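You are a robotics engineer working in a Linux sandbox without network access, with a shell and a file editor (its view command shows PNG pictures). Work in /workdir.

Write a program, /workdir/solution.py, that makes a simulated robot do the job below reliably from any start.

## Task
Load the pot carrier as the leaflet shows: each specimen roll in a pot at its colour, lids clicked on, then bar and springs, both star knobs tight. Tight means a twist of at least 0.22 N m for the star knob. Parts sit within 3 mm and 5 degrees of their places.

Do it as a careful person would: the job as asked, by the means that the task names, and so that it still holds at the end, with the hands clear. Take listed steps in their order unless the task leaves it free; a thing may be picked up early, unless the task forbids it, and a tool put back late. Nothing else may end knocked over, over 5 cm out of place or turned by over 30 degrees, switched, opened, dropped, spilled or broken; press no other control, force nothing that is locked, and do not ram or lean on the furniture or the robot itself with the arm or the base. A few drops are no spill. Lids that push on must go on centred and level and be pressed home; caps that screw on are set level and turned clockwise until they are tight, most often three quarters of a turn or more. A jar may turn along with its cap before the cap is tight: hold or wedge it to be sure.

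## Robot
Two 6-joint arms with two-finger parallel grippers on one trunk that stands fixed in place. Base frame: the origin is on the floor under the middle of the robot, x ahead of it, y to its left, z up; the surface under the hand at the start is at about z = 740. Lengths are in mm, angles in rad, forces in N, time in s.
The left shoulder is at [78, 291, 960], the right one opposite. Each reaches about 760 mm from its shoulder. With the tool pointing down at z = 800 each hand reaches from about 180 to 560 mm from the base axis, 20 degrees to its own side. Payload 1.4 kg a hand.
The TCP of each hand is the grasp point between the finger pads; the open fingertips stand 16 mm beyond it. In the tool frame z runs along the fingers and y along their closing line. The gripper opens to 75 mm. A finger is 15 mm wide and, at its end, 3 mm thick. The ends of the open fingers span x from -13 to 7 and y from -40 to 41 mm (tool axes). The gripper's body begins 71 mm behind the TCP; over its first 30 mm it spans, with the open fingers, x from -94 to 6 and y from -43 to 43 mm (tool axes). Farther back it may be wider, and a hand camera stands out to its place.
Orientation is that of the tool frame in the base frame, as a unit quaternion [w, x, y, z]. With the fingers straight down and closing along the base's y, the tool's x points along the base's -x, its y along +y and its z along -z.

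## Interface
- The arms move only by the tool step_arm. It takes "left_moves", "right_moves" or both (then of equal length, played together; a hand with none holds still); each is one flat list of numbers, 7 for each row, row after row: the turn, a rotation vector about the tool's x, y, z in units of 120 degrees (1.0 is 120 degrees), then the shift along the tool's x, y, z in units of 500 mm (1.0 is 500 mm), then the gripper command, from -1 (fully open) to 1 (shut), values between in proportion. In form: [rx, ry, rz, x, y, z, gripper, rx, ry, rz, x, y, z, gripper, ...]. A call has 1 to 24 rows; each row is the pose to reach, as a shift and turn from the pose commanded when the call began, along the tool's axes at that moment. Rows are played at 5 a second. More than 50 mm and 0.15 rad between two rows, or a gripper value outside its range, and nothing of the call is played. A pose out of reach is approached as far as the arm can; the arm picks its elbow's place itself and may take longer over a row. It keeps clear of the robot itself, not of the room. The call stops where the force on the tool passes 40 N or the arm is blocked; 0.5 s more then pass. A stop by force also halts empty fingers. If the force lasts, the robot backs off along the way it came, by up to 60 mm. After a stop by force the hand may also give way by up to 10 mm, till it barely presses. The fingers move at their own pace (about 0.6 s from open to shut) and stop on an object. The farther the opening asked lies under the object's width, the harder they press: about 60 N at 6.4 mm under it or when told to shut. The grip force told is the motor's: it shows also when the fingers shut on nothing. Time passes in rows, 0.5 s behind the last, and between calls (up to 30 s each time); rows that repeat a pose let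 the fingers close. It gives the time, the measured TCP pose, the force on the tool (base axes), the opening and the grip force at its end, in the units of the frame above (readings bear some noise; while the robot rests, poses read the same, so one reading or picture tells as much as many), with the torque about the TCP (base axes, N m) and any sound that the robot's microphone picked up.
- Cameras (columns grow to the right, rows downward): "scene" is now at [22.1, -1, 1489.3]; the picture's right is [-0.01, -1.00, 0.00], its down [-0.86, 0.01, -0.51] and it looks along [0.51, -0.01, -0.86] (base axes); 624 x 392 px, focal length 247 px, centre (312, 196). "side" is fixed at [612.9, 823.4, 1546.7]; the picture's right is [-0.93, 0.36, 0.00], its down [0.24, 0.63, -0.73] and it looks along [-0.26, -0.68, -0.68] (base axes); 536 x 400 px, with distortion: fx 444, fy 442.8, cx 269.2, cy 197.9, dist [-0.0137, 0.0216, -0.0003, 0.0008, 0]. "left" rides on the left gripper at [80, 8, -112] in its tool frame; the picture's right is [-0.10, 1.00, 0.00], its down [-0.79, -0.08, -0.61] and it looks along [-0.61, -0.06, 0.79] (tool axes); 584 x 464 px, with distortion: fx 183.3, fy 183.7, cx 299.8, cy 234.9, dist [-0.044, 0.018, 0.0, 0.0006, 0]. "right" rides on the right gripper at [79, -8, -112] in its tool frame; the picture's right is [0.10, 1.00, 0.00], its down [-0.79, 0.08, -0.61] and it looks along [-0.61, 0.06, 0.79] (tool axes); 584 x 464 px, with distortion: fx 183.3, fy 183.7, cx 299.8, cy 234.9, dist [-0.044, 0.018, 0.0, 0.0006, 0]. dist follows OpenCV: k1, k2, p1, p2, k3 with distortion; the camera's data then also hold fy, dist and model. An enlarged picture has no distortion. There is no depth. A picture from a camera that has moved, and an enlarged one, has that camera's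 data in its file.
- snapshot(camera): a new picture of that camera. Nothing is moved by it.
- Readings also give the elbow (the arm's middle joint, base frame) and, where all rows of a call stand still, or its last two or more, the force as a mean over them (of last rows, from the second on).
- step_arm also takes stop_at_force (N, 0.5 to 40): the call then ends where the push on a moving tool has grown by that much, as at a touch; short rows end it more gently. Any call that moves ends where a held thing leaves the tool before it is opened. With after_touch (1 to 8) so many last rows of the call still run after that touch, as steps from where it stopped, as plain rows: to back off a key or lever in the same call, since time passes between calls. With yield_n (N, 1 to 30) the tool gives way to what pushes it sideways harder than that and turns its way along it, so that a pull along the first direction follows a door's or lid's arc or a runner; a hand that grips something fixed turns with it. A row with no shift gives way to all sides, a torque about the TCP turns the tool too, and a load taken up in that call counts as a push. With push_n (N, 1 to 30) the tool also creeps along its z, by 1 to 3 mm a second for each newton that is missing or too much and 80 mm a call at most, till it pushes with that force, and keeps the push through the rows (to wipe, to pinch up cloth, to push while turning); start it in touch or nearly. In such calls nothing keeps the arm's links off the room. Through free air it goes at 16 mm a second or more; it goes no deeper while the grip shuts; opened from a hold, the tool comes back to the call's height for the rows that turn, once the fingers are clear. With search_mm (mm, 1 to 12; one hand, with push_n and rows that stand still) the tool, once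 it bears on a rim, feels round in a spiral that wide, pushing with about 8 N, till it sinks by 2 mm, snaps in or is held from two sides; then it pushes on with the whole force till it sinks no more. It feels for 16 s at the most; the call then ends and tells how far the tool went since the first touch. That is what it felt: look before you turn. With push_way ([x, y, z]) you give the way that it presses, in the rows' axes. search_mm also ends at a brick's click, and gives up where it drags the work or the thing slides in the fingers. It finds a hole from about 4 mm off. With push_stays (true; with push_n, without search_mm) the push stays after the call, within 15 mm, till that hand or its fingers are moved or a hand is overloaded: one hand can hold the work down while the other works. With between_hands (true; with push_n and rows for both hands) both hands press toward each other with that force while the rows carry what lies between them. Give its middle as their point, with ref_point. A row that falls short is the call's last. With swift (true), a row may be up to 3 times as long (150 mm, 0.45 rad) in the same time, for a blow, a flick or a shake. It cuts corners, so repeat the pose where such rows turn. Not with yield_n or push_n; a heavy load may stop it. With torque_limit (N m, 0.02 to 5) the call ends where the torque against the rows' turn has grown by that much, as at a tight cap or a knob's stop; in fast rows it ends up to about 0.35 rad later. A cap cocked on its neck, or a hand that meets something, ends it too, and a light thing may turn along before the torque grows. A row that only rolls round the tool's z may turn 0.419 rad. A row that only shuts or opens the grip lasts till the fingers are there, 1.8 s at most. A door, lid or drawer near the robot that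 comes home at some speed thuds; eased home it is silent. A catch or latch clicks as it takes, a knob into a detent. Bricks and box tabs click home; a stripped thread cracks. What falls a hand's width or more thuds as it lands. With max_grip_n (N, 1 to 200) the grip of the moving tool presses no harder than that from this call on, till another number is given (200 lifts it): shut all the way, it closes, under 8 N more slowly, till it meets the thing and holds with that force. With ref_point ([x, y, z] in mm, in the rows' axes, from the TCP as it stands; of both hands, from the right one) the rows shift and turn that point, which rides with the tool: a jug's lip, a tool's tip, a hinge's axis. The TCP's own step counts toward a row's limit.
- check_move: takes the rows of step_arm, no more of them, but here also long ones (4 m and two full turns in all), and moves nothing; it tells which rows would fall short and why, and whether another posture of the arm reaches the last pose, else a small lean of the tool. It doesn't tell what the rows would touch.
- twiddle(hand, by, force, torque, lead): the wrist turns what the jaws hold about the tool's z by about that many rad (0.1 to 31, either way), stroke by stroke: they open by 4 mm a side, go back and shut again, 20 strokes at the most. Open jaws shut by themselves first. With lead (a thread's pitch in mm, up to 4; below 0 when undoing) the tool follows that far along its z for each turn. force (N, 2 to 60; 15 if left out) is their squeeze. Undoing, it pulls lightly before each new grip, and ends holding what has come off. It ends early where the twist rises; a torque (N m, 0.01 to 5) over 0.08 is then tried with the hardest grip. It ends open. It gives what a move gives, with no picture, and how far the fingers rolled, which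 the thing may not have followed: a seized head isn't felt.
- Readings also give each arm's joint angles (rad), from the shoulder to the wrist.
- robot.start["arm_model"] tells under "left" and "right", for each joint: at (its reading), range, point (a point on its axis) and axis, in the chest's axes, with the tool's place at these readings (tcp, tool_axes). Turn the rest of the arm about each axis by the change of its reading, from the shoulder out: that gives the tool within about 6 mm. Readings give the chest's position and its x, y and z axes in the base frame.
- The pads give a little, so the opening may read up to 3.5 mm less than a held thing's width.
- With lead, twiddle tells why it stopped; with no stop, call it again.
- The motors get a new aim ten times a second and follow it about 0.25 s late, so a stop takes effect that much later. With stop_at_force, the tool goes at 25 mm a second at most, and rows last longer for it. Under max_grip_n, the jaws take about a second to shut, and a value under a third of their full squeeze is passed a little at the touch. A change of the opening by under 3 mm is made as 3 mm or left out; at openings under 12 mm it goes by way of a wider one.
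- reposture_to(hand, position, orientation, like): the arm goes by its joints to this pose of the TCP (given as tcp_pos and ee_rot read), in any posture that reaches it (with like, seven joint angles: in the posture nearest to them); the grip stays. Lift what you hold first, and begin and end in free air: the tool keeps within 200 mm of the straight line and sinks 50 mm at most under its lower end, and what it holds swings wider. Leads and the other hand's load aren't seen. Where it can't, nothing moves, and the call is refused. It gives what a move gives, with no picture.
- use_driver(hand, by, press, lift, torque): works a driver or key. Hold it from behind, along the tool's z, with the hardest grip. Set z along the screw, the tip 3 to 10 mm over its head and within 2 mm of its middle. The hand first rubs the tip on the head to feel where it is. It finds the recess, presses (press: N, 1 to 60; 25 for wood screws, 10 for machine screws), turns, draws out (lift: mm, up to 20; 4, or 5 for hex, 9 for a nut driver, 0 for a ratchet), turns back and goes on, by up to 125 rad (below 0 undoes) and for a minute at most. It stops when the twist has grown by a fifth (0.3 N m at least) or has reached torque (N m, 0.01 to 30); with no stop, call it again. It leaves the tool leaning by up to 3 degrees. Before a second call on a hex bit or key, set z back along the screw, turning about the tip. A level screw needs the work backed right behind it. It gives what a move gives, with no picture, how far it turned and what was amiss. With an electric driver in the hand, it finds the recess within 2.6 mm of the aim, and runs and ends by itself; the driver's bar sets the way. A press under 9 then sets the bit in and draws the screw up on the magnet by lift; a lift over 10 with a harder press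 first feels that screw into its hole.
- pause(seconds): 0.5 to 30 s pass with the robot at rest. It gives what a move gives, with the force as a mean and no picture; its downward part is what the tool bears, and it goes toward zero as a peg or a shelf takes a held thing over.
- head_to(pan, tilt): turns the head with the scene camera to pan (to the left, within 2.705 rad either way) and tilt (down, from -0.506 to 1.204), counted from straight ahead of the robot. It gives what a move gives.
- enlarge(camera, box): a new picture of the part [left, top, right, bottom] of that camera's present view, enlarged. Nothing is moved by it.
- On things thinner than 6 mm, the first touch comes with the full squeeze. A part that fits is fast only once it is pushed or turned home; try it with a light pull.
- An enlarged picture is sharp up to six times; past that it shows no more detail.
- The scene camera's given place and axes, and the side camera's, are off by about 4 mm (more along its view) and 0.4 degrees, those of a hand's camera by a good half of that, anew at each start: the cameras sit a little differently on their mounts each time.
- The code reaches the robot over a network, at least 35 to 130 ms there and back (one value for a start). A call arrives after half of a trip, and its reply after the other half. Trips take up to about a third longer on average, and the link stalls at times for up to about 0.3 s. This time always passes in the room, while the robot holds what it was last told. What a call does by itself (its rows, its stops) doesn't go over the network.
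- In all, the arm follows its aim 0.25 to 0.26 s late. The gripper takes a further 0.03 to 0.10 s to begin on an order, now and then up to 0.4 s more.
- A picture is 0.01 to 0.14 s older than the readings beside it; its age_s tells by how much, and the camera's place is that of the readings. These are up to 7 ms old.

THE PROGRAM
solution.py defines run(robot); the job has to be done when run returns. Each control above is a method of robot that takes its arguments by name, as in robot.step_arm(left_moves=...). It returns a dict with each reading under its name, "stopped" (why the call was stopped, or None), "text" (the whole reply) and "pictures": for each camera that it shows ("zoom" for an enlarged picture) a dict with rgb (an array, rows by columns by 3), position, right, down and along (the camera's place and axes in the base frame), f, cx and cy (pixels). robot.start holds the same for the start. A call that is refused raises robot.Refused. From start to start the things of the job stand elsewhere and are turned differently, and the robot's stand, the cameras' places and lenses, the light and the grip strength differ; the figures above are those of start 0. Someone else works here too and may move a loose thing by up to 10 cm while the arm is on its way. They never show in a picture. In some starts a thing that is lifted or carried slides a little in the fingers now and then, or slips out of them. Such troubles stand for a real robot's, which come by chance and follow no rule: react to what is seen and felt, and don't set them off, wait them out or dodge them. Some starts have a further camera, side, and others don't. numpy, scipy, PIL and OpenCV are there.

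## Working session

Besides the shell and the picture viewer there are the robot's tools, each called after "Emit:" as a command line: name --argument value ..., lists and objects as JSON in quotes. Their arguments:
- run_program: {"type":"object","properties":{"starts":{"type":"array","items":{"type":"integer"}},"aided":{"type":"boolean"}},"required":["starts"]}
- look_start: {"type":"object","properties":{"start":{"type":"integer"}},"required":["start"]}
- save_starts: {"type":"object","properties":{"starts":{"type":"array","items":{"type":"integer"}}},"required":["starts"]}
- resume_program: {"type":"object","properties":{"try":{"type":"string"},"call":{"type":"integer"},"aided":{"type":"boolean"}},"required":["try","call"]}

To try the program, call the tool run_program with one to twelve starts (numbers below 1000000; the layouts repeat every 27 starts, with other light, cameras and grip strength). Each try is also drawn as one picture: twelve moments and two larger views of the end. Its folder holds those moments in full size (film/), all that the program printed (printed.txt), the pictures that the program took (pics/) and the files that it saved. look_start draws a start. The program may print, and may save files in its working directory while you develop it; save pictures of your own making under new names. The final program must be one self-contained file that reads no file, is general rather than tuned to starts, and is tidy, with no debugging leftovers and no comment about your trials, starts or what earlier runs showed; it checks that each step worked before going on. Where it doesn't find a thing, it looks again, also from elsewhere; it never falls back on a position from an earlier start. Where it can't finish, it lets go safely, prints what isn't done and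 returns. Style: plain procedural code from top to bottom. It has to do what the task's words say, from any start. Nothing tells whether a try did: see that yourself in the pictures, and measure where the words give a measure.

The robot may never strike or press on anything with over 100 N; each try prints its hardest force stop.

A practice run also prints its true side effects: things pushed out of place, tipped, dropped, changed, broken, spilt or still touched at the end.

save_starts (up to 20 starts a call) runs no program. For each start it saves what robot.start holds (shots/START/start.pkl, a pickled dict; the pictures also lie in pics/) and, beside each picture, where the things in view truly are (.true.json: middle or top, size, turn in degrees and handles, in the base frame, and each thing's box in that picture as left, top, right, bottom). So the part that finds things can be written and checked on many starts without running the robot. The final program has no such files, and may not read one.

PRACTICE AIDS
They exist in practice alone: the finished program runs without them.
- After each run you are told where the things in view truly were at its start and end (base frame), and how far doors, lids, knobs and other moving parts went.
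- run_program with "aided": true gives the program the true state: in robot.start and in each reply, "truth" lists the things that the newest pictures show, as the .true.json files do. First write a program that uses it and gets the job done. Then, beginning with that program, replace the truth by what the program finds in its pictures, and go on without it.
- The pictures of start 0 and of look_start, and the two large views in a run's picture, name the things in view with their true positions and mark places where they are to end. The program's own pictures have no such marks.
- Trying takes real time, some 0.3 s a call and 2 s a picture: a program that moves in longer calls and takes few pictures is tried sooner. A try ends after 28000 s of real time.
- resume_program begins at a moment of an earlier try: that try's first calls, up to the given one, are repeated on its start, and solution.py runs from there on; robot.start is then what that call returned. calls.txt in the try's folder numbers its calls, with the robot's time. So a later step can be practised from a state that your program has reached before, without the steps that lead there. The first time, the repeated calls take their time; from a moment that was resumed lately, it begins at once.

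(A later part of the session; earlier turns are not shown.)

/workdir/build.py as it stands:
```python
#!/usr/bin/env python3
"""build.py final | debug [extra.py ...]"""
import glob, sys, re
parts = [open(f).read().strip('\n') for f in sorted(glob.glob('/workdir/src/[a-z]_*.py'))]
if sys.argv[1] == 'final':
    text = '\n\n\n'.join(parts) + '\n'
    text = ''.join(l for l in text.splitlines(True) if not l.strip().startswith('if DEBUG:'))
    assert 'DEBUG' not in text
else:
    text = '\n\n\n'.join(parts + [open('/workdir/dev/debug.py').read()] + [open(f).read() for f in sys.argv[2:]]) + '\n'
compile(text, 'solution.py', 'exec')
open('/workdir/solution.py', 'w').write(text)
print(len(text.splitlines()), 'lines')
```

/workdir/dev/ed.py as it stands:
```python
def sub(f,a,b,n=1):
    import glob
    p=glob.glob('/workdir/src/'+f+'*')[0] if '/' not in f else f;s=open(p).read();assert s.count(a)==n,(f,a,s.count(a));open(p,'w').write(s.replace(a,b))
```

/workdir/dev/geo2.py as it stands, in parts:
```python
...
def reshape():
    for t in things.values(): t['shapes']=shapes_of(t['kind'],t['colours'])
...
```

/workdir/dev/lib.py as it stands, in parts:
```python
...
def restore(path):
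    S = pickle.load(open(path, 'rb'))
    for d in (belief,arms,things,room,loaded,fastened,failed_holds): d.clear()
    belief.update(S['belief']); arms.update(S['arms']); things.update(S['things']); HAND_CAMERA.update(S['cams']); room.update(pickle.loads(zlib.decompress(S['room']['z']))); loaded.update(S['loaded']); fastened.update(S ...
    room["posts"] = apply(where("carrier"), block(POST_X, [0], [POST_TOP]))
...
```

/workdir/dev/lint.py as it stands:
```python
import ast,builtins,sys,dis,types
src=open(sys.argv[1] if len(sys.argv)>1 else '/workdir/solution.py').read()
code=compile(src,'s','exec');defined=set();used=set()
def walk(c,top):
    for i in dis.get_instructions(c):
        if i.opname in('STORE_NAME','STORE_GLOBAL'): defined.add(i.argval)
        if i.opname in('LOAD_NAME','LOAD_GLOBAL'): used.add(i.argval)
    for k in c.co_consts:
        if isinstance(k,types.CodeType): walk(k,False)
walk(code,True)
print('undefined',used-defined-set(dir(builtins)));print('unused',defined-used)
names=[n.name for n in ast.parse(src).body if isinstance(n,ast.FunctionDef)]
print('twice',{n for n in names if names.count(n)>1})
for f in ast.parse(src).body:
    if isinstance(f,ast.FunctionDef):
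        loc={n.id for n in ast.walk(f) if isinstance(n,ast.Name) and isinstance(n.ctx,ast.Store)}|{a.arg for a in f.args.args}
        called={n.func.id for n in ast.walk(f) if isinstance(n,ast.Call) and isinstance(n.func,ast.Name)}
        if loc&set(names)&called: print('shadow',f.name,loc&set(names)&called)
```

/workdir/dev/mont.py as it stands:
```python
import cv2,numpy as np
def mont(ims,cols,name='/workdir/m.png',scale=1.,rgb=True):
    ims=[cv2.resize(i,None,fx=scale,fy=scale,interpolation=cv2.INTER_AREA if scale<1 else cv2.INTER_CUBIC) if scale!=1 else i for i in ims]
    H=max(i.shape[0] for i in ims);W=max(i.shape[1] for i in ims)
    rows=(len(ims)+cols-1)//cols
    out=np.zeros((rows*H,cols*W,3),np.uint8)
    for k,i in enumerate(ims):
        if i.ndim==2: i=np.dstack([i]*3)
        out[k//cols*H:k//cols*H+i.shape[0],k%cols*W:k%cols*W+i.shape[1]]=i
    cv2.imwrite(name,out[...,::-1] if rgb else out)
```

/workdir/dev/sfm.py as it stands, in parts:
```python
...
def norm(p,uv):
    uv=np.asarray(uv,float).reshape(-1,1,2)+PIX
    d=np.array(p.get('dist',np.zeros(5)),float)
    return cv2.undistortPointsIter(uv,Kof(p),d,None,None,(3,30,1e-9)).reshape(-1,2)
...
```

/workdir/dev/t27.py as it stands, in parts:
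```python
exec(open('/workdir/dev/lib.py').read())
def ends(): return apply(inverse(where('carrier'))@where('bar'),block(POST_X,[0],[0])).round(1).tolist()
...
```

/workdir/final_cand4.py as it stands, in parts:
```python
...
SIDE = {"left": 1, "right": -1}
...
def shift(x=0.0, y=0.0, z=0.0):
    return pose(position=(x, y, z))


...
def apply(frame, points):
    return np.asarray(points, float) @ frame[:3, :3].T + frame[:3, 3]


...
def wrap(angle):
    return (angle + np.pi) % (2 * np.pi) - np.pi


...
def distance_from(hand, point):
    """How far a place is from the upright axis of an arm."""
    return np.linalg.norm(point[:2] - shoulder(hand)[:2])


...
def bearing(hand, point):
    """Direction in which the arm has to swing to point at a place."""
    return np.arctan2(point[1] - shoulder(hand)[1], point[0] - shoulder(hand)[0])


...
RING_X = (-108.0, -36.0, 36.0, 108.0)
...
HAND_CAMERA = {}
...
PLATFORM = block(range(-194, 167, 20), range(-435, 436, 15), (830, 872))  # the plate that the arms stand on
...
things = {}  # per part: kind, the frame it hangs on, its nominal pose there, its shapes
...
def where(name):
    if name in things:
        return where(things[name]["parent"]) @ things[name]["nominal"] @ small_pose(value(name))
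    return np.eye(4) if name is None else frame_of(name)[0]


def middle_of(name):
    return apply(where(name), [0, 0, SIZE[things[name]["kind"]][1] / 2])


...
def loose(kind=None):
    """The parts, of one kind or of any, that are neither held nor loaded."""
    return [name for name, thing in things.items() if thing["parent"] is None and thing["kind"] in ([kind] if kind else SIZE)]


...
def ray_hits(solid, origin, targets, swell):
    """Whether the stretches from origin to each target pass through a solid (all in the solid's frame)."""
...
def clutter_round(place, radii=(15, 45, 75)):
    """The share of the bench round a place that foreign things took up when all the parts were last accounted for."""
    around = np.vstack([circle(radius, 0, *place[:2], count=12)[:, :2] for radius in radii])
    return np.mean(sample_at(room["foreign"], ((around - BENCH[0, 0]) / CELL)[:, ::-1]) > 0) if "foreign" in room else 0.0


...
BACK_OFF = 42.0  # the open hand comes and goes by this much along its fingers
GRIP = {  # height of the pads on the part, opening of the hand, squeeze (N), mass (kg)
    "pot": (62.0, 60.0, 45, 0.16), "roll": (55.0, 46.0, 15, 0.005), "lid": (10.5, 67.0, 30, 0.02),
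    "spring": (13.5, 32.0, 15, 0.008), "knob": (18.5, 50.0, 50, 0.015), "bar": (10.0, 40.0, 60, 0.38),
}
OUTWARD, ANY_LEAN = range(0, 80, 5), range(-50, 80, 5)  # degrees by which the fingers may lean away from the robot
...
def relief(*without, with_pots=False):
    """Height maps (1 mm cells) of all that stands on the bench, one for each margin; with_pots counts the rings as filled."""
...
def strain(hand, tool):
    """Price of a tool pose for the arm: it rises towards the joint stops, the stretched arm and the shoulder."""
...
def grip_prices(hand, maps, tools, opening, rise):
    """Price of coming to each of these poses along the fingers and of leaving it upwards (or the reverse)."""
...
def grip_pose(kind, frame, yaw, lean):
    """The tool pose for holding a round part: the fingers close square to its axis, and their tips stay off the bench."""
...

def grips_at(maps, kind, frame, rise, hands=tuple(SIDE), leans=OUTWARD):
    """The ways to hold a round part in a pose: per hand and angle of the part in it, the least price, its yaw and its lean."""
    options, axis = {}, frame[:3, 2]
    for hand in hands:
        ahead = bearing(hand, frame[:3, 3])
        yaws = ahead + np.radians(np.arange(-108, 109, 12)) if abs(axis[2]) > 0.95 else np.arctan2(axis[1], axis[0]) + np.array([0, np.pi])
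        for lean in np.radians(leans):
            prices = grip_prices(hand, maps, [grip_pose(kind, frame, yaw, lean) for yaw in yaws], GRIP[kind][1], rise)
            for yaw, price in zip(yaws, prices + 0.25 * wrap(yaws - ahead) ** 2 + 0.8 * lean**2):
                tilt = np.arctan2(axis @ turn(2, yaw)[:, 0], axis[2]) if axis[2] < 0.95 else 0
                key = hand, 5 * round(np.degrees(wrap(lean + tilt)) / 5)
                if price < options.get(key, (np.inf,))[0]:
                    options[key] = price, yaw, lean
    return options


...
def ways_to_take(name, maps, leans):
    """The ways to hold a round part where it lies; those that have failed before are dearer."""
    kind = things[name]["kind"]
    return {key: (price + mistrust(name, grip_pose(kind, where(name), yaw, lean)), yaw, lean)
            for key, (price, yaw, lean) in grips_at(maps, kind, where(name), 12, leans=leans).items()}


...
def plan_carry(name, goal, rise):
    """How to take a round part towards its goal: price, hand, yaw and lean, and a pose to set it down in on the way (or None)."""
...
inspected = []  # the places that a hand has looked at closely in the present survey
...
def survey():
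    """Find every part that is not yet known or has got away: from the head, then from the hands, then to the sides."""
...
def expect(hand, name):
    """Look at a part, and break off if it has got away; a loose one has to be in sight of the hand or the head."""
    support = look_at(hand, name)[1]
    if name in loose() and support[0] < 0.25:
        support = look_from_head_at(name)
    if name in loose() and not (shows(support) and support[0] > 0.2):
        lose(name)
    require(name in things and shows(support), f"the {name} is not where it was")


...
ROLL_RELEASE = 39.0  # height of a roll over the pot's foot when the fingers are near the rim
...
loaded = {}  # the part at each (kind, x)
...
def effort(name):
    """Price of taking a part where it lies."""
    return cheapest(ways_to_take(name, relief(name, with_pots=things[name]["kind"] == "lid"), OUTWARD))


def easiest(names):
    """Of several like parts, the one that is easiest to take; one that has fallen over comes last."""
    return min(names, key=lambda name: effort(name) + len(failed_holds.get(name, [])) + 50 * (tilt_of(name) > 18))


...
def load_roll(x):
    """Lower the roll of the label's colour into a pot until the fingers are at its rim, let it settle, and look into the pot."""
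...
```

```bash
cd /workdir && cat src/i_job.py
```

```text
# ----------------------------------------------------------------------------
# The job, step by step as on the leaflet; x tells the place along the carrier
# ----------------------------------------------------------------------------

ROLL_RELEASE = 39.0  # height of a roll over the pot's foot when the fingers are near the rim
THREADED = 134.0  # height of the bar over the bench when it has just caught the posts
BAR_PLAY = [0.6, 0.6, 2, 0.01, 0.012, 0.003]  # how it may lie on them
MOST_TURNS = 12
TRIES_PER_STEP = 8

loaded = {}  # the part at each (kind, x)
fastened = set()  # the places of lids that have clicked, of the bar once it is down, and of knobs that are tight


def effort(name):
    """Price of taking a part where it lies."""
    return cheapest(ways_to_take(name, relief(name, with_pots=things[name]["kind"] == "lid"), OUTWARD))


def easiest(names):
    """Of several like parts, the one that is easiest to take; one that has fallen over comes last."""
    return min(names, key=lambda name: effort(name) + len(failed_holds.get(name, [])) + 50 * (tilt_of(name) > 18))


def fetch(names, goal, rise):
    """Take one of these round parts in a way that suits its goal, moving it first if need be; returns hand and part."""
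    name = easiest(names)
    kind = things[name]["kind"]
    for _ in range(6):
        price, hand, grip, stop = plan_carry(name, goal, rise)
        if DEBUG: log('fetch', name, middle_of(name), round(tilt_of(name)), round(price, 2), hand, grip and np.degrees([wrap(grip[0] - bearing(hand, where(name)[:3, 3])), grip[1]]).round(), stop is not None and (stop[:3, 3], stop[:3, 2]))
        limit = effort(name) - 8 * (tilt_of(name) > 90) if np.isfinite(price) else np.inf
        dragging = kind == "lid" and limit > 2.5 and lies_flat(name) and plan_drag(name, limit + 0.5)
        require(dragging or np.isfinite(price), f"the {name} is out of reach")
        if dragging:
            drag(name, *dragging)
            continue
        pick(hand, name, lambda: grip_pose(kind, where(name), *grip))
        if stop is None:
            return hand, name
        set_down(hand, name, stop)
        failed_holds[name].pop()
    raise RuntimeError(f"the {name} cannot be brought to its place")


def seat(parent, point, yaw):
    """An upright pose at a point of another part."""
    return pose(turn(2, yaw), apply(where(parent), point))


def confirm(hand, name, place):
    """Count a part as loaded once a camera shows it in its place; one that sits askew there is loose again."""
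    found = shows(look_at(hand, name)[1])
    if not found:
        park(hand)
        found = shows(look_from_head_at(name))
    if DEBUG: log('placed', name, found, value(name)[:3], np.degrees(value(name)[3:]), link['reply']['time_s'])
    if not found:
        put(name, None, shift(z=6) @ where(name), [4, 4, 8, 0.1, 0.1, 0.03])
    require(found, f"the {name} is not in its place")
    loaded[place] = name


def put_in(names, parent, point, rim, push=1.5):
    """Fetch a round part and lower it past a rim to a point of another; returns the hand, the part and its yaw."""
    hand, name = fetch(names, apply(where(parent), point), rim + 4)
    yaws, prices = yaw_prices(hand, name, apply(where(parent), point), rim + 4)
    insert(hand, name, lambda: seat(parent, point, yaws[prices.argmin()]), rim, push)
    return hand, name, yaws[prices.argmin()]


def draw_out_lids():
    """Draw nearer the far lids to which the arm has to reach across the rings, before pots stand in those."""
    rings = apply(where("carrier"), block(RING_X, [0], [0]))
    for name in loose("lid"):
        place = middle_of(name)
        way = np.linspace(shoulder(nearer_hand(place)), place, 50)
        if np.linalg.norm((way[:, None] - rings)[..., :2], axis=-1).min() < 55 and len(failed_holds.get(name, [])) < 3:
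            dragging = effort(name) > 2.5 and lies_flat(name) and plan_drag(name, effort(name))
            if dragging:
                drag(name, *dragging)


def load_pot(x):
    draw_out_lids()
    point = [x, 0, PLATE_TOP]
    hand, name, yaw = put_in(loose("pot"), "carrier", point, RING_TOP - PLATE_TOP)
    let_go(hand, name, "carrier", seat("carrier", point, yaw), ON_TABLE * 0.6)
    confirm(hand, name, ("pot", x))


def load_roll(x):
    """Lower the roll of the label's colour into a pot until the fingers are at its rim, let it settle, and look into the pot."""
    pot, colour = loaded["pot", x], things["carrier"]["colours"][RING_X.index(x)]
    hand, name, yaw = put_in([colour + " roll"], pot, [0, 0, ROLL_RELEASE], SIZE["pot"][1] - ROLL_RELEASE, push=0)
    let_go(hand, name, pot, seat(pot, [0, 0, ROLL_SEAT], yaw), ON_TABLE * 2)
    things[name]["shapes"] = []
    park(hand)
    view = look_from_head([apply(where(pot), [0, 0, 70])], 110)[0]
    mouth = apply(where(pot), np.vstack([circle(radius, SIZE["pot"][1]) for radius in (3, 7, 11)]))
    strength, seen = colour_at(view, to_pixels(view, apply(inverse(camera_frame(view)[0]), mouth)))
    if DEBUG: log('placed', name, seen, round(float(strength), 2), link['reply']['time_s'])
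    if seen != colour or strength < 0.03:
        lose(name)
    require(name in things, f"the {name} is not in its pot")
    loaded["roll", x] = name


def load_lid(x):
    pot, point = loaded["pot", x], [0, 0, LID_SEAT + 2]
    snaps = link["snaps"]
    hand, name, yaw = put_in(loose("lid"), pot, point, SIZE["pot"][1] - point[2])
    clicked = holds(hand, name) and press_home(hand, snaps)
    aside = np.linalg.norm((where(name) - where(pot))[:2, 3])
    require(clicked or aside < 4 or not holds(hand, name), f"the {name} slides off its pot")
    let_go(hand, name, pot, seat(pot, [0, 0, LID_SEAT], yaw), [0.5, 0.5, 2, 0.02, 0.02, 0])
    things[pot]["shapes"] = things[pot]["shapes"][-1:]
    if clicked:
        loaded["lid", x] = name
        fastened.add(("lid", x))
    else:
        confirm(hand, name, ("lid", x))
    if DEBUG: clicked and log('placed', name, 'clicked', link['reply']['time_s'])


def press_lid(x):
    """Press a lid that lies on its pot with the shut fingertips, in the posture that spares the wrist most."""
    name = loaded["lid", x]
    options = touch_options(relief(name), apply(where(name), [0, 0, SIZE["lid"][1]]))
    require(options, f"the {name} is out of reach")
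    _, hand, tool = min(options, key=lambda option: option[0] + 20 * np.abs(levers(option[1], joints_for(*option[1:]))[3:5, 2]).max())
    snaps = link["snaps"]
    touch(hand, name, tool)
    if press_home(hand, snaps):
        fastened.add(("lid", x))
    lift_off(hand)
    require(("lid", x) in fastened, f"the {name} does not click")


def lower_bar(x):
    """Jiggle the threaded bar down past the step under the posts' threads, unless it is held at too great a cant, and let go."""
    hand, flip, _, cant = things["bar"]["plan"]
    if holds(hand, "bar") and cant < 0.09:
        jiggle(hand, 5, 13)
        slide(hand, carrying(hand, "bar", over_posts(BAR_SEAT + 1, cant / 2, flip)), 3, free=False)
        if DEBUG: log('   bar down', height_over("bar", over_posts(BAR_SEAT, 0, flip)), arms[hand]['opening'], link['reply'][hand + '_wrist_force'])
    let_go(hand, "bar", "carrier", over_posts(BAR_SEAT, 0, 0), BAR_PLAY)
    loaded["bar", x] = "bar"


def load_bar(x):
    hand, flip, lean, cant = things["bar"]["plan"] = plan_bar()
    pick(hand, "bar", lambda: bar_grip(flip, lean))
    insert(hand, "bar", lambda: over_posts(THREADED, cant, flip), POST_TOP - THREADED)
    lower_bar(x)


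def bar_heights(x):
    """How high the head sees the two ends of the bar over their seats; a bar that is not on its posts is loose again."""
    for hand in SIDE:
        park(hand)
    put("bar", "carrier", shift(z=BAR_SEAT), BAR_PLAY)
    view, support = look_from_head([middle_of("bar")], 190)
    moves = [pose(turn(1, (left - right) / np.ptp(POST_X)), (left + right) / 2 * UP) for left, right in block(*[range(0, 46, 9)] * 2)]
    if support["bar"][1] < 0.85 and refit([view], "bar", moves, BAR_PLAY):
        support = look_from_head([middle_of("bar")], 190)[1]
    heights = apply(where("bar"), block(POST_X, [0], [0]))[:, 2] - TABLE - BAR_SEAT
    if DEBUG: log('placed bar', np.round(support['bar'], 2), heights, link['reply']['time_s'])
    if support["bar"][1] < 0.6 or heights.max() > POST_TOP - BAR_SEAT - 3:
        put(loaded.pop(("bar", x)), None, where("bar"), [4, 4, 8, 0.1, 0.05, 0.03])
        raise RuntimeError("the bar is not on its posts")
    return heights


def seat_bar(x):
    """See that the bar is down; where it hangs on the posts, take it again, level it and lower it anew."""
    if bar_heights(x).max() > 7:
        hand, flip, lean, cant = things["bar"]["plan"]
        tool_for = lambda: where("bar") @ pose(turn(0, cant) @ turn(2, flip)) @ pinch(GRIP["bar"][0] * UP, 0, lean)
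        come_over(hand, "bar", lambda: tool_for() @ shift(z=-BACK_OFF), GRIP["bar"][1])
        settle(hand, tool_for() @ shift(z=-16))
        slide(hand, tool_for(), free=False)
        set_grip(hand, 0, max_grip_n=GRIP["bar"][2])
        require(holds(hand, "bar"), "the fingers missed the bar")
        take_hold(hand, loaded.pop(("bar", x)))
        slide(hand, carrying(hand, "bar", over_posts(THREADED - 1, cant, flip)), 3, free=False)
        look_at_held(hand, "bar", apply(where("carrier"), THREADED * UP))
        require(height_over("bar", over_posts(THREADED, cant, flip)) < 7 or not holds(hand, "bar"), "the bar is not on both posts")
        lower_bar(x)
        require(bar_heights(x).max() < 7, "the bar does not come down")
    fastened.add(("bar", x))


def load_spring(x):
    point = [x, 0, SPRING_SEAT]
    hand, name, yaw = put_in(loose("spring"), "carrier", point, POST_TOP - SPRING_SEAT)
    let_go(hand, name, "carrier", seat("carrier", point, yaw), [1, 1, 1, 0, 0, 0])
    confirm(hand, name, ("spring", x))


def load_knob(x):
    """Set a knob on its post and start it on the thread."""
    point, rim = [x, 0, THREAD_START], POST_TOP - THREAD_START
    hand, name = fetch(loose("knob"), apply(where("carrier"), point), rim + 4)
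    yaws, prices = yaw_prices(hand, name, apply(where("carrier"), point), rim + 4)
    last, first = yaws[easy_run(prices, prices.min() + 1.2)[0]], yaws[easy_run(prices, prices.min() + 0.3)[1]]
    insert(hand, name, lambda: seat("carrier", point, first), rim)
    if holds(hand, name):
        turn_clockwise(hand, lambda yaw: carrying(hand, name, seat("carrier", point, yaw)), first, last)
    let_go(hand, name, "carrier", seat("carrier", point, 0), [0.4, 0.4, 2, 0, 0, 0])
    confirm(hand, name, ("knob", x))


def tighten_knob(x):
    """Turn a knob down stroke by stroke, until it resists and has come down on its spring."""
    name = loaded["knob", x]
    hand, lean, last, first = plan_strokes(name)
    tool_at = lambda yaw: pinch(where(name)[:3, 3] + GRIP["knob"][0] * UP, yaw, lean)
    come_over(hand, name, lambda: tool_at(first) @ shift(z=-BACK_OFF), GRIP["knob"][1])
    tight = False
    for _ in range(int(MOST_TURNS * 2 * np.pi / max(first - last, 0.5))):
        settle(hand, tool_at(first), 1.0)
        set_grip(hand, 0, max_grip_n=GRIP["knob"][2])
        require(holds(hand, name), f"the fingers missed the {name}")
        tight = turn_clockwise(hand, tool_at, first, last)
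        if DEBUG: tight and overtighten(hand, tool_at, last, x)
        open_hand(hand, GRIP["knob"][1])
        if tight:
            break
        follow(hand, [tool_at(yaw) for yaw in np.linspace(last, first, int((first - last) / 0.12) + 2)])
        loosen(name, [0.1, 0.1, 0.6, 0, 0, 0])
        look_at(hand, name)
        if DEBUG: log('   knob height', round(where(name)[2, 3] - TABLE, 2))
    slide(hand, where(hand) @ shift(z=-BACK_OFF))
    loosen(name, [0.1, 0.1, 0.6, 0, 0, 0])
    look_at(hand, name)
    if DEBUG: log('tightened', name, tight, round(where(name)[2, 3] - TABLE, 2), link['reply']['time_s'])
    require(tight and where(name)[2, 3] - TABLE < KNOB_SEAT + 2.5, f"the {name} does not come down tight")
    fastened.add(("knob", x))


def steps_left():
    """What remains to be done, in order: the function for each step, its place and what it is about."""
    steps = []
    for kind, places, load, fasten in (("pot", RING_X[::-1], load_pot, None), ("roll", RING_X, load_roll, None),
                                       ("lid", RING_X, load_lid, press_lid), ("bar", [0], load_bar, seat_bar),
                                       ("spring", POST_X, load_spring, None), ("knob", POST_X, load_knob, tighten_knob)):
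        for number, x in enumerate(places, 1):
            if (kind, x) not in loaded:
                steps.append((load, x, f"{kind} {number} of {len(places)} is not loaded"))
            if fasten and (kind, x) not in fastened:
                steps.append((fasten, x, f"{kind} {number} of {len(places)} is not fastened"))
    return steps


def free_hands():
    """Put back what a hand still carries, note what it has lost, and let go of anything else, be it only a rim caught by chance."""
    for hand in SIDE:
        for name in [name for name in PARTS if name in things and things[name]["parent"] == hand]:
            if holds(hand, name):
                lift_off(hand)
                set_down(hand, name, plan_return(hand, name))
            else:
                open_hand(hand, arms[hand]["opening"] + 10)
                lose(name)
        if arms[hand]["asked"] == 0 and arms[hand]["opening"] > 0.8:
            open_hand(hand, arms[hand]["opening"] + 14)
            slide(hand, where(hand) @ shift(z=-BACK_OFF))


def report():
    """Look at the carrier a last time, and say what is not done."""
    undone = [step[2] for step in steps_left()]
    if not undone:
        support = look_from_head([apply(where("carrier"), [0, 0, 80])], 200)[1]
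        undone = [f"the {name} does not show in its place" for name in loaded.values() if not shows(support[name])]
    if DEBUG: undone = undone[:2]
    print("Not done: " + "; ".join(undone) if undone else "The carrier is loaded.")


def run(robot):
    for memory in (room, failed_holds, last_seen, loaded, fastened):
        memory.clear()
    connect(robot)
    if DEBUG: resume(robot)
    mishaps, unsure = [], True
    while steps_left() and mishaps.count(steps_left()[0]) < TRIES_PER_STEP:
        step, x, _ = steps_left()[0]
        try:
            if unsure:
                free_hands()
                survey()
                unsure = False
            step(x)
            if DEBUG: checkpoint(step.__name__ + str(int(x)))
            if DEBUG: STOP_AFTER == step.__name__ + str(int(x)) and mishaps.extend([steps_left()[0]] * 99)
        except Exception as trouble:
            print("Mishap:", trouble)
            if DEBUG: log('MISHAP', trouble, link['reply']['time_s'], COUNT, '' if type(trouble) is RuntimeError else 'CRASH ' + traceback.format_exc())
            mishaps.append(steps_left()[0])
            unsure = True
    try:
        free_hands()
        for hand in SIDE:
            park(hand)
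    except Exception as trouble:
        print("Could not clear the hands:", trouble)
    report()
```

```bash
cd /workdir && cat src/g_survey.py && grep -n "def ray_hits" -A22 src/*.py && grep -n "PLATFORM" src/*.py && grep -n "def robot_mask" -A26 src/*.py
```

```text
# ----------------------------------------------------------------------------
# Getting to know the bench and the arms
# ----------------------------------------------------------------------------

PARK = np.array([2.1, 0.0, 0.15, -0.25, 0.0, 0.0])
PARTS = {"bar": ("bar", ()), **{f"{colour} roll": ("roll", (colour,)) for colour in COLOURS},
         **{f"{kind} {number + 1}": (kind, ()) for kind, count in (("lid", 4), ("pot", 4), ("spring", 2), ("knob", 2))
            for number in range(count)}}

last_seen = {}  # the last poses of the parts that have got away
inspected = []  # the places that a hand has looked at closely in the present survey


def park(hand):
    """Swing an arm out of the way, and out of the head's view."""
    goal, q = PARK * [SIDE[hand], 1, 1, 1, 1, 1], joints_now(hand)
    if np.abs(goal - q).max() < 0.15:
        return
    if room:
        travel(hand, goal)
    else:
        raised = lifted(hand, where(hand), max(1010 - where(hand)[2, 3], 0))
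        glide(hand, [q if raised is None else raised, np.r_[q[0], goal[1:]], goal])


def go_aloft(hand, place, height, yaw, lean):
    """Bring a hand over a place, or as near to it as it can be at ease."""
    maps, points = relief(), hand_points(hand, WIDEST)
    place = shoulder(hand) + turn(2, bearing(hand, place)) @ [max(distance_from(hand, place), 260), 0, 0]
    options = [lifted(hand, hand_pose([*place[:2], TABLE + height], yaw, lean), rise, back) for back in (0, 60, 120) for rise in (0, 50, 100)]
    options = [q for q in options if q is not None]
    arms[hand]["asked"] = WIDEST
    travel(hand, min(options, key=lambda q: crowding(maps, [tool_pose(hand, q)], points)[0], default=None))


def look_at_fingertips(hand):
    """Learn how a hand's camera sits from a picture of the open fingertips."""
    add_thing("fingertips", "fingertips", np.eye(4))
    put("fingertips", hand, np.eye(4), [0.1, 0.1, 0.1, 0, 0, 0])
    view = picture(hand, box_around(picture(hand), apply(where(hand), block((-15, 5), (-42, 42), (0, 20))), 10))
    view["mask"] = np.zeros(view["size"][::-1], np.uint8)
    fit_view(view, ["fingertips"])
    if DEBUG: show(view)
    del things["fingertips"]


def calibrate(hand):
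    """Learn an arm's errors and its camera's mount from pictures of the bench and of its own fingertips."""
    middle = where("carrier")[:3, 3]
    for swing, share, height, yaw, lean in ((0.3, 0.6, 270, -0.7, 0.15), (0, 0.75, 210, 0, 0.35), (-0.1, 0.8, 200, 0.7, 0.3)):
        direction = bearing(hand, middle) + swing * SIDE[hand]
        place = shoulder(hand) + turn(2, direction) @ [min(share * distance_from(hand, middle), 440), 0, 0]
        go_aloft(hand, place, height, direction + yaw * SIDE[hand], lean)
        look(hand, [apply(where("carrier"), [x, -40, 20]) for x in POST_X], 30)
        look_at_fingertips(hand)
    if DEBUG: log('  calibrated', hand, np.degrees(value((hand, 'offset'))), value((hand, 'mount')), value((hand, 'base'))[:3])
    arms[hand]["calibrated"] = True


def use(hand):
    """Make way for a hand, and calibrate it the first time."""
    park("right" if hand == "left" else "left")
    if "calibrated" not in arms[hand]:
        calibrate(hand)


def scene_views(pan):
    """The head's picture of the bench, and six enlarged parts of it."""
    turn_head(pan)
    whole = picture("scene")
    return [whole] + [picture("scene", np.tile(whole["size"], 2) * [left, top, left + 0.32, top + 0.32])
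                      for left in (0.065, 0.34, 0.615) for top in (0.18, 0.435)]


def hand_views(place, swing):
    """A hand's picture of a place on the bench and an enlarged one, kept with the pose that its camera had."""
    hand = nearer_hand(place)
    yaw = bearing(hand, place) + swing
    use(hand)
    go_aloft(hand, place - turn(2, yaw) @ [70, 0, 0], 180, yaw, 0.25)
    views = [picture(hand)]
    box = box_around(views[0], [[*place[:2], TABLE + 30]], 130)
    views += [] if box is None else [picture(hand, box)]
    for view in views:
        fit_view(view, list(things))
        if DEBUG: show(view)
    for view in views:
        view.update(mask=robot_mask(view), pose=camera_frame(view)[0], camera=None)
    return views


def inspect(looks, place):
    """Add a hand's pictures of a place from two sides to these looks."""
    inspected.append(place)
    if DEBUG: log('  inspect', place)
    looks += [hand_views(place, swing) for swing in (0.8, -0.8)]


def shows(support):
    """Whether a part was found where it is believed to be, or was too much hidden to tell."""
    return support[0] < 0.25 or support[1] > 0.38


def lose(name):
    """Note that a part has got away."""
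    last_seen[name] = where(name)
    del things[name]


def lose_moved(views):
    """Fit the loose parts to new pictures, and lose those that are not where they were."""
    for name in loose():
        unsettle(name, 1.5)
    supports = [fit_view(view, list(things)) for view in views]
    for name in loose():
        shares = np.array([support[name] for support in supports])
        if shares[:, 0].max() > 0.5 and shares.prod(1).sum() < 0.5 * shares[:, 0].sum():
            lose(name)


def watch_bench():
    """See from the head that no loose part has been moved; a part that merely shows badly is doubted only once."""
    support = look_from_head([where(name)[:3, 3] for name in ["carrier", *loose()]], 70)[1]
    moved = [name for name in loose() if support[name][0] > 0.6 and support[name][1] < 0.3 and "doubted" not in things[name]]
    for name in moved:
        things[name]["doubted"] = True
    require(not moved, "something seems to have moved: " + ", ".join(moved))


def missing():
    return [name for name in PARTS if name not in things]


def find_missing(looks, near=True):
    """Search all the pictures of these looks for the missing parts, then map what else stands on the bench."""
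    views = [view for views in looks for view in views]
    for name in missing():
        search(views, name, *PARTS[name], last_seen.get(name) if near else None)
        if DEBUG: (name in last_seen or name not in things or len(looks) > 1) and log('  found', name, name in things and (middle_of(name), round(tilt_of(name))), last_seen.get(name, np.eye(4))[:3, 3])
    heights = np.full(BENCH.shape[:2], np.nan, np.float32)
    for seen in [*map(map_clutter, looks), room.get("foreign", np.nan)]:
        heights = np.where(np.isnan(heights), seen, heights)
    if not missing():
        heights = room["foreign"] = np.fmin(heights, room.get("foreign", np.nan))
    note_clutter(heights)
    if DEBUG: show_clutter(heights)
    if not missing():
        for name in loose():  # what seems to stand amid foreign things may be a mere likeness
            if clutter_round(middle_of(name)) > 0.25 and all(np.linalg.norm(middle_of(name) - place) > 60 for place in inspected):
                place = middle_of(name)
                del things[name]
                inspect(looks, place)
                return find_missing(looks, near)
    return heights


def hidden_first(heights):
    """Places spread over the bench round the carrier; first those round which least has been seen."""
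    places = apply(where("carrier"), block((-390, -195, 0, 195, 390), (-130, 90), [0]))
    unseen = cv2.blur(np.isnan(heights).astype(np.float32), (65, 65))
    return places[np.argsort(-sample_at(unseen, (places[:, 1::-1] - BENCH[0, 0, ::-1]) / CELL), kind="stable")]


def find_carrier():
    for pan in link["reply"]["head pan, tilt"][0] + np.array([0, 0.6, -0.6, 1.2, -1.2]):
        if "carrier" not in things:
            search(scene_views(np.clip(pan, -2.7, 2.7)), "carrier", "carrier")
    require("carrier" in things, "the carrier is not to be seen")


def survey():
    """Find every part that is not yet known or has got away: from the head, then from the hands, then to the sides."""
    for hand in SIDE:
        park(hand)
    find_carrier()
    ahead = np.arctan2(*where("carrier")[1::-1, 3])
    looks = [scene_views(ahead)]
    inspected.clear()
    lose_moved(looks[0])
    heights = find_missing(looks)
    for hand in SIDE:
        if "calibrated" not in arms[hand] and distance_from(hand, where("carrier")[:3, 3]) < 800:
            use(hand)
    for name, last in list(last_seen.items()):
        if name in things and (tilt_of(name) > 18 or np.linalg.norm((where(name) - last)[:2, 3]) < 8):
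            lose(name)  # the head alone cannot be sure of it
        if name not in things:
            inspect(looks, apply(last_seen[name], [0, 0, SIZE[PARTS[name][0]][1] / 2]))
            heights = find_missing(looks)
    if missing() and last_seen:
        heights = find_missing(looks, near=False)
    for place in hidden_first(heights):
        if missing():
            looks.append(hand_views(place, 0))
            find_missing(looks)
    for pan in (ahead + 0.6, ahead - 0.6):
        if missing():
            for hand in SIDE:
                park(hand)
            looks.append(scene_views(pan))
            find_missing(looks)
    for views, name in itertools.product(looks, last_seen):
        if name not in things and search(views, name, *PARTS[name], last_seen[name]):  # something hides it from other sides
            find_missing(looks)
    require(not missing(), "cannot find: " + ", ".join(missing()))
    last_seen.clear()
src/c_estimate.py:285:def ray_hits(solid, origin, targets, swell):
src/c_estimate.py-286-    """Whether the stretches from origin to each target pass through a solid (all in the solid's frame)."""
src/c_estimate.py-287-    rays = targets - origin
src/c_estimate.py-288-    rays = np.where(np.abs(rays) < 1e-9, 1e-9, rays)
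src/c_estimate.py-289-    if len(solid) == 2:
src/c_estimate.py-290-        low, high = (np.array(solid[0]) - swell - origin) / rays, (np.array(solid[1]) + swell - origin) / rays
src/c_estimate.py-291-        enter, leave = np.minimum(low, high).max(1), np.maximum(low, high).min(1)
src/c_estimate.py-292-    else:
src/c_estimate.py-293-        x, y, radius, bottom, top = solid
src/c_estimate.py-294-        offset, square = origin[:2] - (x, y), np.sum(rays[:, :2] ** 2, 1)
src/c_estimate.py-295-        middle = -(rays[:, :2] @ offset) / square
src/c_estimate.py-296-        half = middle**2 - (offset @ offset - (radius + swell) ** 2) / square
src/c_estimate.py-297-        half = np.sqrt(np.maximum(half, 0)) - (half < 0)
src/c_estimate.py-298-        low, high = (bottom - origin[2]) / rays[:, 2], (top + swell - origin[2]) / rays[:, 2]
src/c_estimate.py-299-        enter, leave = np.maximum(middle - half, np.minimum(low, high)), np.minimum(middle + half, np.maximum(low, high))
src/c_estimate.py-300-    return (enter < leave) & (leave > 0) & ((1 - enter) * np.linalg.norm(rays, axis=1) > 3 * swell + 2)
src/c_estimate.py-301-
src/c_estimate.py-302-
src/c_estimate.py-303-def paint(mask, view, local):
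src/c_estimate.py-304-    """Fill the outline of convex points, given in the camera's frame."""
src/c_estimate.py-305-    local = local[local[:, 2] > 5]
src/c_estimate.py-306-    if len(local) > 2:
src/c_estimate.py-307-        cv2.fillConvexPoly(mask, cv2.convexHull(np.clip(to_pixels(view, local), -3000, 3000).astype(np.int32)), 1)
src/b_models.py:120:PLATFORM = block(range(-194, 167, 20), range(-435, 436, 15), (830, 872))  # the plate that the arms stand on
src/c_estimate.py:315:    paint(mask, view, apply(inverse(camera), PLATFORM))
src/c_estimate.py:310:def robot_mask(view):
src/c_estimate.py-311-    """Pixels in which the robot's own hands, arms or platform may hide the bench."""
src/c_estimate.py-312-    if "mask" in view:
src/c_estimate.py-313-        return view["mask"]
src/c_estimate.py-314-    camera, mask = camera_frame(view)[0], np.zeros(view["size"][::-1], np.uint8)
src/c_estimate.py-315-    paint(mask, view, apply(inverse(camera), PLATFORM))
src/c_estimate.py-316-    for hand in SIDE:
src/c_estimate.py-317-        tool = inverse(camera) @ where(hand)
src/c_estimate.py-318-        for piece in gripper_pieces(arms[hand]["opening"]):
src/c_estimate.py-319-            paint(mask, view, apply(tool, piece))
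src/c_estimate.py-320-        _, points, axes = chain(hand, arms[hand]["q"])
src/c_estimate.py-321-        elbow_tip = points[2] + LINKS[2, 2] * unit(np.cross(points[3] - points[2], axes[2]))
src/c_estimate.py-322-        joints = [points[0] - 120 * UP, *points[1:3], elbow_tip, *points[3:5], apply(where(hand), HAND_CAMERA[hand][:3, 3])]
src/c_estimate.py-323-        joints = apply(inverse(camera), joints)
src/c_estimate.py-324-        for start, end, radius in zip(joints, joints[1:], (55, 58) if hand == view["camera"] else (55, 58, 62, 52, 70, 26)):
src/c_estimate.py-325-            if min(start[2], end[2]) > 60:
src/c_estimate.py-326-                paint(mask, view, np.vstack([circle(radius, 0, count=12) + joint for joint in (start, end)]))
src/c_estimate.py-327-    reach = int(2 + view["focal"][0] * 0.012)
src/c_estimate.py-328-    view["mask"] = cv2.dilate(mask, cv2.getStructuringElement(cv2.MORPH_ELLIPSE, (2 * reach + 1,) * 2))
src/c_estimate.py-329-    return view["mask"]
src/c_estimate.py-330-
src/c_estimate.py-331-
src/c_estimate.py-332-def visible_outlines(view, names):
src/c_estimate.py-333-    """The outlines of these parts as they should appear, without the samples that something hides."""
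src/c_estimate.py-334-    camera, camera_rate = camera_frame(view)
src/c_estimate.py-335-    found = []
src/c_estimate.py-336-    for name in names:
```

```bash
cd /workdir && cp -r src src_bak14 && cat dev/ed.py && sed -n 1,60p dev/lib.py && grep -n "HAND_CAMERA" src/*.py | head -5 && grep -n "^SIZE" -A4 src/b_models.py
```

```text
def sub(f,a,b,n=1):
    import glob
    p=glob.glob('/workdir/src/'+f+'*')[0] if '/' not in f else f;s=open(p).read();assert s.count(a)==n,(f,a,s.count(a));open(p,'w').write(s.replace(a,b))
import os;os.environ["OPENBLAS_NUM_THREADS"]=os.environ["OMP_NUM_THREADS"]="1"
import glob,pickle,sys,time,os
sys.path.insert(0,'/workdir/dev')
for _f in sorted(glob.glob(os.environ.get('SRC','/workdir/src')+'/[a-z]_*.py')): exec(compile(open(_f).read(),_f,'exec'))
from mont import mont
np.set_printoptions(precision=2,suppress=True,linewidth=170)
def readpose(r,h):
    w,x,y,z=r[h+'_ee_rot'];return pose(Rotation.from_quat([x,y,z,w]).as_matrix(),r[h+'_tcp_pos'])
def set_arms(r):
    for h in SIDE:
        q=solve_joints(h,readpose(r,h));a=arms.setdefault(h,{'load':0.,'q':q+1})
        if np.abs(q-a['q']).max()>.004: set_slot((h,'play'),PLAY);a['dir']=np.sign(q-a['q']);a['q']=q
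        a['opening']=r[h+'_gripper_width']
def draw(view,scale=1,mask=False):
    im=np.clip(view['rgb']*150,0,255).astype(np.uint8)
    if mask and 'mask' in view: im[...,2]=np.where(view['mask']>0,im[...,2]//2+100,im[...,2])
    im=cv2.resize(im,None,fx=scale,fy=scale,interpolation=cv2.INTER_CUBIC)
    for l in view.get('lines',[]):
        for p,g in zip(l['pixels'],l['good']): cv2.circle(im,tuple(int(x) for x in ((p+.5)*scale-.5)*8),8,(0,255,0) if g else (255,0,255),-1,cv2.LINE_AA,3)
    return im
def kind_of(n):
    n=n.split()[-1]
    return n
def add_truth(th,sig=2.):
    for k,t in enumerate(th):
        kind=kind_of(t['name']);col=(t['name'].split()[0],) if kind=='roll' else ()
        s=ON_TABLE*sig
        if kind=='bar': s[5]=.02
        add_thing(f'{kind}{k}',kind,pose(turn(2,np.radians(t['yaw'])),[*t['centre'][:2],TABLE]),s,col)
def hand_cams(A):
    for h in SIDE:
        ls=[l for l in A if l['cam']==h and not l['zoom']]
        HAND_CAMERA[h]=inverse(readpose(ls[0]['read'],h))@make_view(h,ls[0]['pic'])['pose'] if ls else pose(rotation_of([-.533,-.483,1.415]),[79,-8,-112])

def set_pic(l):
    set_arms(l['read'])
    v=make_view(l['cam'],l['pic'])
    if l['cam'] in SIDE: arms[l['cam']]['q']=solve_joints(l['cam'],v['pose']@inverse(HAND_CAMERA[l['cam']]))
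    return v
DEBUG=False

def log(*a): print(*a)
ORDER=[('carrier','carrier',()),('bar','bar',())]+[(f'pot{k}','pot',()) for k in range(4)]+[(f'lid{k}','lid',()) for k in range(4)]+[(c,'roll',(c,)) for c in COLOURS]+[(f'spring{k}','spring',()) for k in range(2)]+[(f'knob{k}','knob',()) for k in range(2)]
VERBOSE=False
def replay(run,n):
    d=sorted(glob.glob(f'/workdir/runs/{run}*'))[0]
    S=pickle.load(open(f'{d}/v{n:03d}.pkl','rb'))
    belief.clear();belief.update(S['belief']);belief['cov']=belief['cov'].astype(float)
    arms.clear();arms.update(S['arms']);things.clear();things.update(S['things']);HAND_CAMERA.update(S['cams'])
    v=S['view'];v['rgb']=cv2.imdecode(S['jpg'],1).astype(np.float32)/128;v['channels']={};v['number']=n
    return v
import zlib
def restore(path):
    S = pickle.load(open(path, 'rb'))
    for d in (belief,arms,things,room,loaded,fastened,failed_holds): d.clear()
    belief.update(S['belief']); arms.update(S['arms']); things.update(S['things']); HAND_CAMERA.update(S['cams']); room.update(pickle.loads(zlib.decompress(S['room']['z']))); loaded.update(S['loaded']); fastened.update(S['fastened'])
    room["posts"] = apply(where("carrier"), block(POST_X, [0], [POST_TOP]))
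def bend(h,T): return round(np.degrees(joints_for(h,T)[2]-STRAIGHT))
src/b_models.py:19:HAND_CAMERA = {}
src/c_estimate.py:140:        return attach(*frame_of(view["camera"]), HAND_CAMERA[view["camera"]], (view["camera"], "mount"))
src/c_estimate.py:322:        joints = [points[0] - 120 * UP, *points[1:3], elbow_tip, *points[3:5], apply(where(hand), HAND_CAMERA[hand][:3, 3])]
src/f_motion.py:39:        HAND_CAMERA[hand] = inverse(forward(hand, q)) @ make_view(hand, robot.start["pictures"][hand])["pose"]
src/f_motion.py:175:        q = solve_joints(camera, view["pose"] @ inverse(HAND_CAMERA[camera]))
12:SIZE = {  # radius, height
13-    "pot": (23.0, 80.0), "roll": (15.4, 63.0), "lid": (27.0, 16.0),
14-    "spring": (8.6, 20.0), "knob": (17.5, 25.0), "bar": (14.0, 14.0),
15-}
16-TILTS = {  # degrees from upright at which a part can come to rest
```

```bash
cd /workdir && python3 - <<'EOF'
exec(open('dev/ed.py').read())
sub('e_plan', '''def grips_at(maps, kind, frame, rise, hands=tuple(SIDE), leans=OUTWARD):''', '''def hidden_share(hand, tools, point):
    """For how much of its way down to each of these poses the robot's platform hides a point from a hand's camera."""
    lenses = [apply(shift(z=rise) @ tool @ shift(z=-BACK_OFF), HAND_CAMERA[hand][:3, 3]) for tool in tools for rise in (0, 50)]
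    return ray_hits((PLATFORM.min(0), PLATFORM.max(0)), point, np.array(lenses), 12).reshape(-1, 2).mean(1)


def grips_at(maps, kind, frame, rise, hands=tuple(SIDE), leans=OUTWARD):''')
sub('e_plan', '''            prices = grip_prices(hand, maps, [grip_pose(kind, frame, yaw, lean) for yaw in yaws], GRIP[kind][1], rise)
''', '''            tools = [grip_pose(kind, frame, yaw, lean) for yaw in yaws]
            prices = grip_prices(hand, maps, tools, GRIP[kind][1], rise) + 2 * hidden_share(hand, tools, frame[:3, 3])
''')
sub('g_survey', '''def shows(support):''', '''def was_inspected(name):
    """Whether a hand has looked closely at the place of a part in the latest survey."""
    return any(np.linalg.norm(middle_of(name) - place) < 60 for place in inspected)


def shows(support):''')
sub('g_survey', '''            if clutter_round(middle_of(name)) > 0.25 and all(np.linalg.norm(middle_of(name) - place) > 60 for place in inspected):''',
'''            if clutter_round(middle_of(name)) > 0.25 and not was_inspected(name):''')
sub('g_survey', "in the present survey", "in the latest survey")
sub('h_handle', '''a loose one has to be in sight of the hand or the head."""''', '''a loose one that is hidden now has to have been inspected."""''')
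sub('h_handle', '''not (shows(support) and support[0] > 0.2):''', '''not (shows(support) and (support[0] > 0.2 or was_inspected(name))):''')
EOF
cat > /tmp/t239.py <<'EOF'
exec(open('/workdir/dev/lib.py').read())
restore('/workdir/runs/037_start239/cp_load_pot-108.pkl')
for name in ['red roll','yellow roll']:
    print(name, middle_of(name))
    maps=relief(name)
    t=time.time();o=ways_to_take(name,maps,OUTWARD);print(time.time()-t)
    for k,(p,y,l) in sorted(o.items(),key=lambda kv:kv[1][0])[:4]:
        tool=grip_pose('roll',where(name),y,l)
        print(k,round(p,2),round(np.degrees(wrap(y-bearing(k[0],where(name)[:3,3])))),round(np.degrees(l)),apply(tool@shift(z=-42),HAND_CAMERA[k[0]][:3,3]), hidden_share(k[0],[tool],where(name)[:3,3]))
    for x in RING_X:
        if things['carrier']['colours'][RING_X.index(x)]+' roll'==name:
            pot=loaded['pot',x];g=apply(where(pot),[0,0,ROLL_RELEASE]);p=plan_carry(name,g,45);print(round(p[0],2),p[1],np.degrees([wrap(p[2][0]-bearing(p[1],where(name)[:3,3])),p[2][1]]),p[3] is not None)
EOF
python3 /tmp/t239.py
```

```text
red roll [156.38 458.88 771.5 ]
0.3272590637207031
('left', 0) 4.54 36 0 [154.17 378.68 958.1 ] [1.]
('left', 5) 5.55 36 5 [155.32 364.82 950.53] [1.]
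4.7 left [36.  0.] False
yellow roll [118.16 496.25 771.5 ]
0.3823528289794922
('left', 0) 0.18 48 0 [152.26 423.63 958.1 ] [0.]
('left', 5) 0.78 72 5 [190.32 435.89 950.53] [0.]
('left', 10) 0.79 72 10 [201.19 428.42 941.78] [0.]
('left', 20) 0.87 -72 20 [-12.74 501.7  921.  ] [0.]
0.39 left [48.  0.] False
```

```bash
cd /workdir && cat > /tmp/t239b.py <<'EOF'
exec(open('/workdir/dev/lib.py').read())
restore('/workdir/runs/037_start239/cp_load_pot-108.pkl')
name='red roll';maps=relief(name);hand='left';fr=where(name)
ahead=bearing(hand,fr[:3,3]);print(np.degrees(ahead),distance_from(hand,fr[:3,3]))
offs=np.arange(-108,109,12);print('   ',offs)
np.set_printoptions(precision=1)
for lean in (-20,-15,-10,-5,0,5,10,20):
    tools=[grip_pose('roll',fr,ahead+np.radians(o),np.radians(lean)) for o in offs]
    print(lean,grip_prices(hand,maps,tools,46,12));print('   hid',hidden_share(hand,tools,fr[:3,3]))
    if lean==0: print('   strain',np.array([strain(hand,t) for t in tools]))
EOF
python3 /tmp/t239b.py; grep -n "red roll" runs/037_start239/printed.txt | head -30
```

```text
58.75757237704808 185.83003837379388
    [-108  -96  -84  -72  -60  -48  -36  -24  -12    0   12   24   36   48   60   72   84   96  108]
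-20 [ inf  inf  inf  inf  inf  inf  inf  inf  inf  2.6  inf  inf  inf  inf 10.2  inf  inf  inf  inf]
   hid [0.  0.  0.  0.  0.  0.  0.  0.  0.  0.  0.  0.  0.5 0.5 0.5 0.5 0.  0.  0. ]
-15 [ inf  inf  inf  inf  inf  inf  inf  inf  inf  2.6  inf  inf  inf  inf 10.5  inf  inf  inf  inf]
   hid [0.  0.  0.  0.  0.  0.  0.  0.  0.5 1.  1.  1.  1.  1.  1.  1.  1.  0.5 0. ]
-10 [inf inf inf inf inf inf inf inf inf 2.7 inf inf inf 8.8 inf inf inf inf inf]
   hid [0.  0.  0.  0.  0.  0.  0.  0.5 1.  1.  1.  1.  1.  1.  1.  1.  1.  1.  0. ]
-5 [ inf  inf  inf  inf  inf  inf  inf  inf  inf  inf  inf  inf  2.1 10.2  inf  inf  inf  inf  inf]
   hid [0. 0. 0. 0. 0. 0. 0. 1. 1. 1. 1. 1. 1. 1. 1. 1. 1. 1. 0.]
0 [inf inf inf inf inf inf inf inf inf inf inf inf 2.4 inf inf inf inf inf inf]
   hid [0.  0.  0.  0.  0.  0.  1.  1.  1.  1.  1.  1.  1.  1.  1.  1.  1.  0.5 0. ]
   strain [ 0.  0.  0.  0.  0.  0.  0. inf inf inf inf inf  0.  0.  0.  0.  0.  0.  0.]
5 [inf inf inf inf inf inf inf inf inf inf inf inf 3.5 inf inf inf inf inf inf]
   hid [0.  0.  0.  0.  0.  0.  1.  1.  1.  1.  1.  1.  1.  1.  1.  1.  0.5 0.  0. ]
10 [inf inf inf inf inf inf inf inf inf inf inf inf inf inf inf inf inf inf inf]
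   hid [0.  0.  0.  0.  0.  0.  1.  1.  1.  1.  1.  1.  1.  1.  1.  0.5 0.  0.  0. ]
20 [inf inf inf inf inf inf inf inf inf inf inf inf inf inf inf inf inf inf inf]
   hid [0.  0.  0.  0.  0.  0.5 1.  1.  1.  1.  1.  1.  1.  1.  0.5 0.  0.  0.  0. ]
2:Mishap: the red roll is not where it was
3:Mishap: the red roll is not where it was
4:Mishap: the red roll is not where it was
5:Mishap: the red roll is not where it was
6:Mishap: the red roll is not where it was
7:Mishap: the red roll is not where it was
8:Mishap: the red roll is not where it was
9:Mishap: the red roll is not where it was
```

```bash
cd /workdir && python3 - <<'EOF'
exec(open('dev/ed.py').read())
sub('i_job', '''def load_roll(x):
    """Lower the roll of the label's colour into a pot until the fingers are at its rim, let it settle, and look into the pot."""
    pot, colour = loaded["pot", x], things["carrier"]["colours"][RING_X.index(x)]
''', '''def load_roll(_):
    """Lower the easiest roll into the pot at its colour until the fingers are at the rim, let it settle, and look into the pot."""
    colour = easiest(loose("roll")).split()[0]
    x = RING_X[things["carrier"]["colours"].index(colour)]
    pot = loaded["pot", x]
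''')
EOF
grep -n '"colours"' src/*.py; grep -n "^RING_X" src/*.py; grep -n "def loose" -A4 src/*.py
cat >> /tmp/t239.py <<'EOF'
print(things['carrier']['colours'], [(n,round(effort(n),2)) for n in loose('roll')])
del things['yellow roll']
name='red roll';o=ways_to_take(name,relief(name),OUTWARD)
for k,(p,y,l) in sorted(o.items(),key=lambda kv:kv[1][0])[:4]: print(k,round(p,2),round(np.degrees(wrap(y-bearing(k[0],where(name)[:3,3])))),round(np.degrees(l)))
EOF
python3 /tmp/t239.py | tail -5
```

```text
src/c_estimate.py:153:    things[name] = {"kind": kind, "colours": colours, "shapes": shapes_of(kind, colours), "solids": solids_of(kind)}
src/d_search.py:92:                score *= colour_at(view, inside)[1] in things[name]["colours"]
src/d_search.py:133:    return [(frame, things[name]["colours"]) for score, frame in scored[:10 if tilt % 180 else 4] if score > (0.3 if tilt else 0.44)]
src/i_job.py:95:    x = RING_X[things["carrier"]["colours"].index(colour)]
src/b_models.py:9:RING_X = (-108.0, -36.0, 36.0, 108.0)
src/c_estimate.py:47:def loosen(name, sigmas):
src/c_estimate.py-48-    slot = belief["slots"][name]
src/c_estimate.py-49-    belief["cov"][slot, slot] += np.diag(np.square(sigmas))
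src/c_estimate.py-50-
src/c_estimate.py-51-
--
src/c_estimate.py:132:def loose(kind=None):
src/c_estimate.py-133-    """The parts, of one kind or of any, that are neither held nor loaded."""
src/c_estimate.py-134-    return [name for name, thing in things.items() if thing["parent"] is None and thing["kind"] in ([kind] if kind else SIZE)]
src/c_estimate.py-135-
src/c_estimate.py-136-
('left', 20) 0.87 -72 20 [-12.74 501.7  921.  ] [0.]
0.39 left [48.  0.] False
['red', 'yellow', 'green', 'blue'] [('green roll', np.float64(0.27)), ('red roll', np.float64(4.54)), ('yellow roll', np.float64(0.18)), ('blue roll', np.float64(0.02))]
('left', 0) 4.54 36 0
('left', 5) 5.55 36 5
```

```bash
cd /workdir && ./build.py debug && python3 dev/lint.py | tail -3
```

```text
2514 lines
undefined set()
unused {'copy', 'run', 'restore'}
twice set()
```

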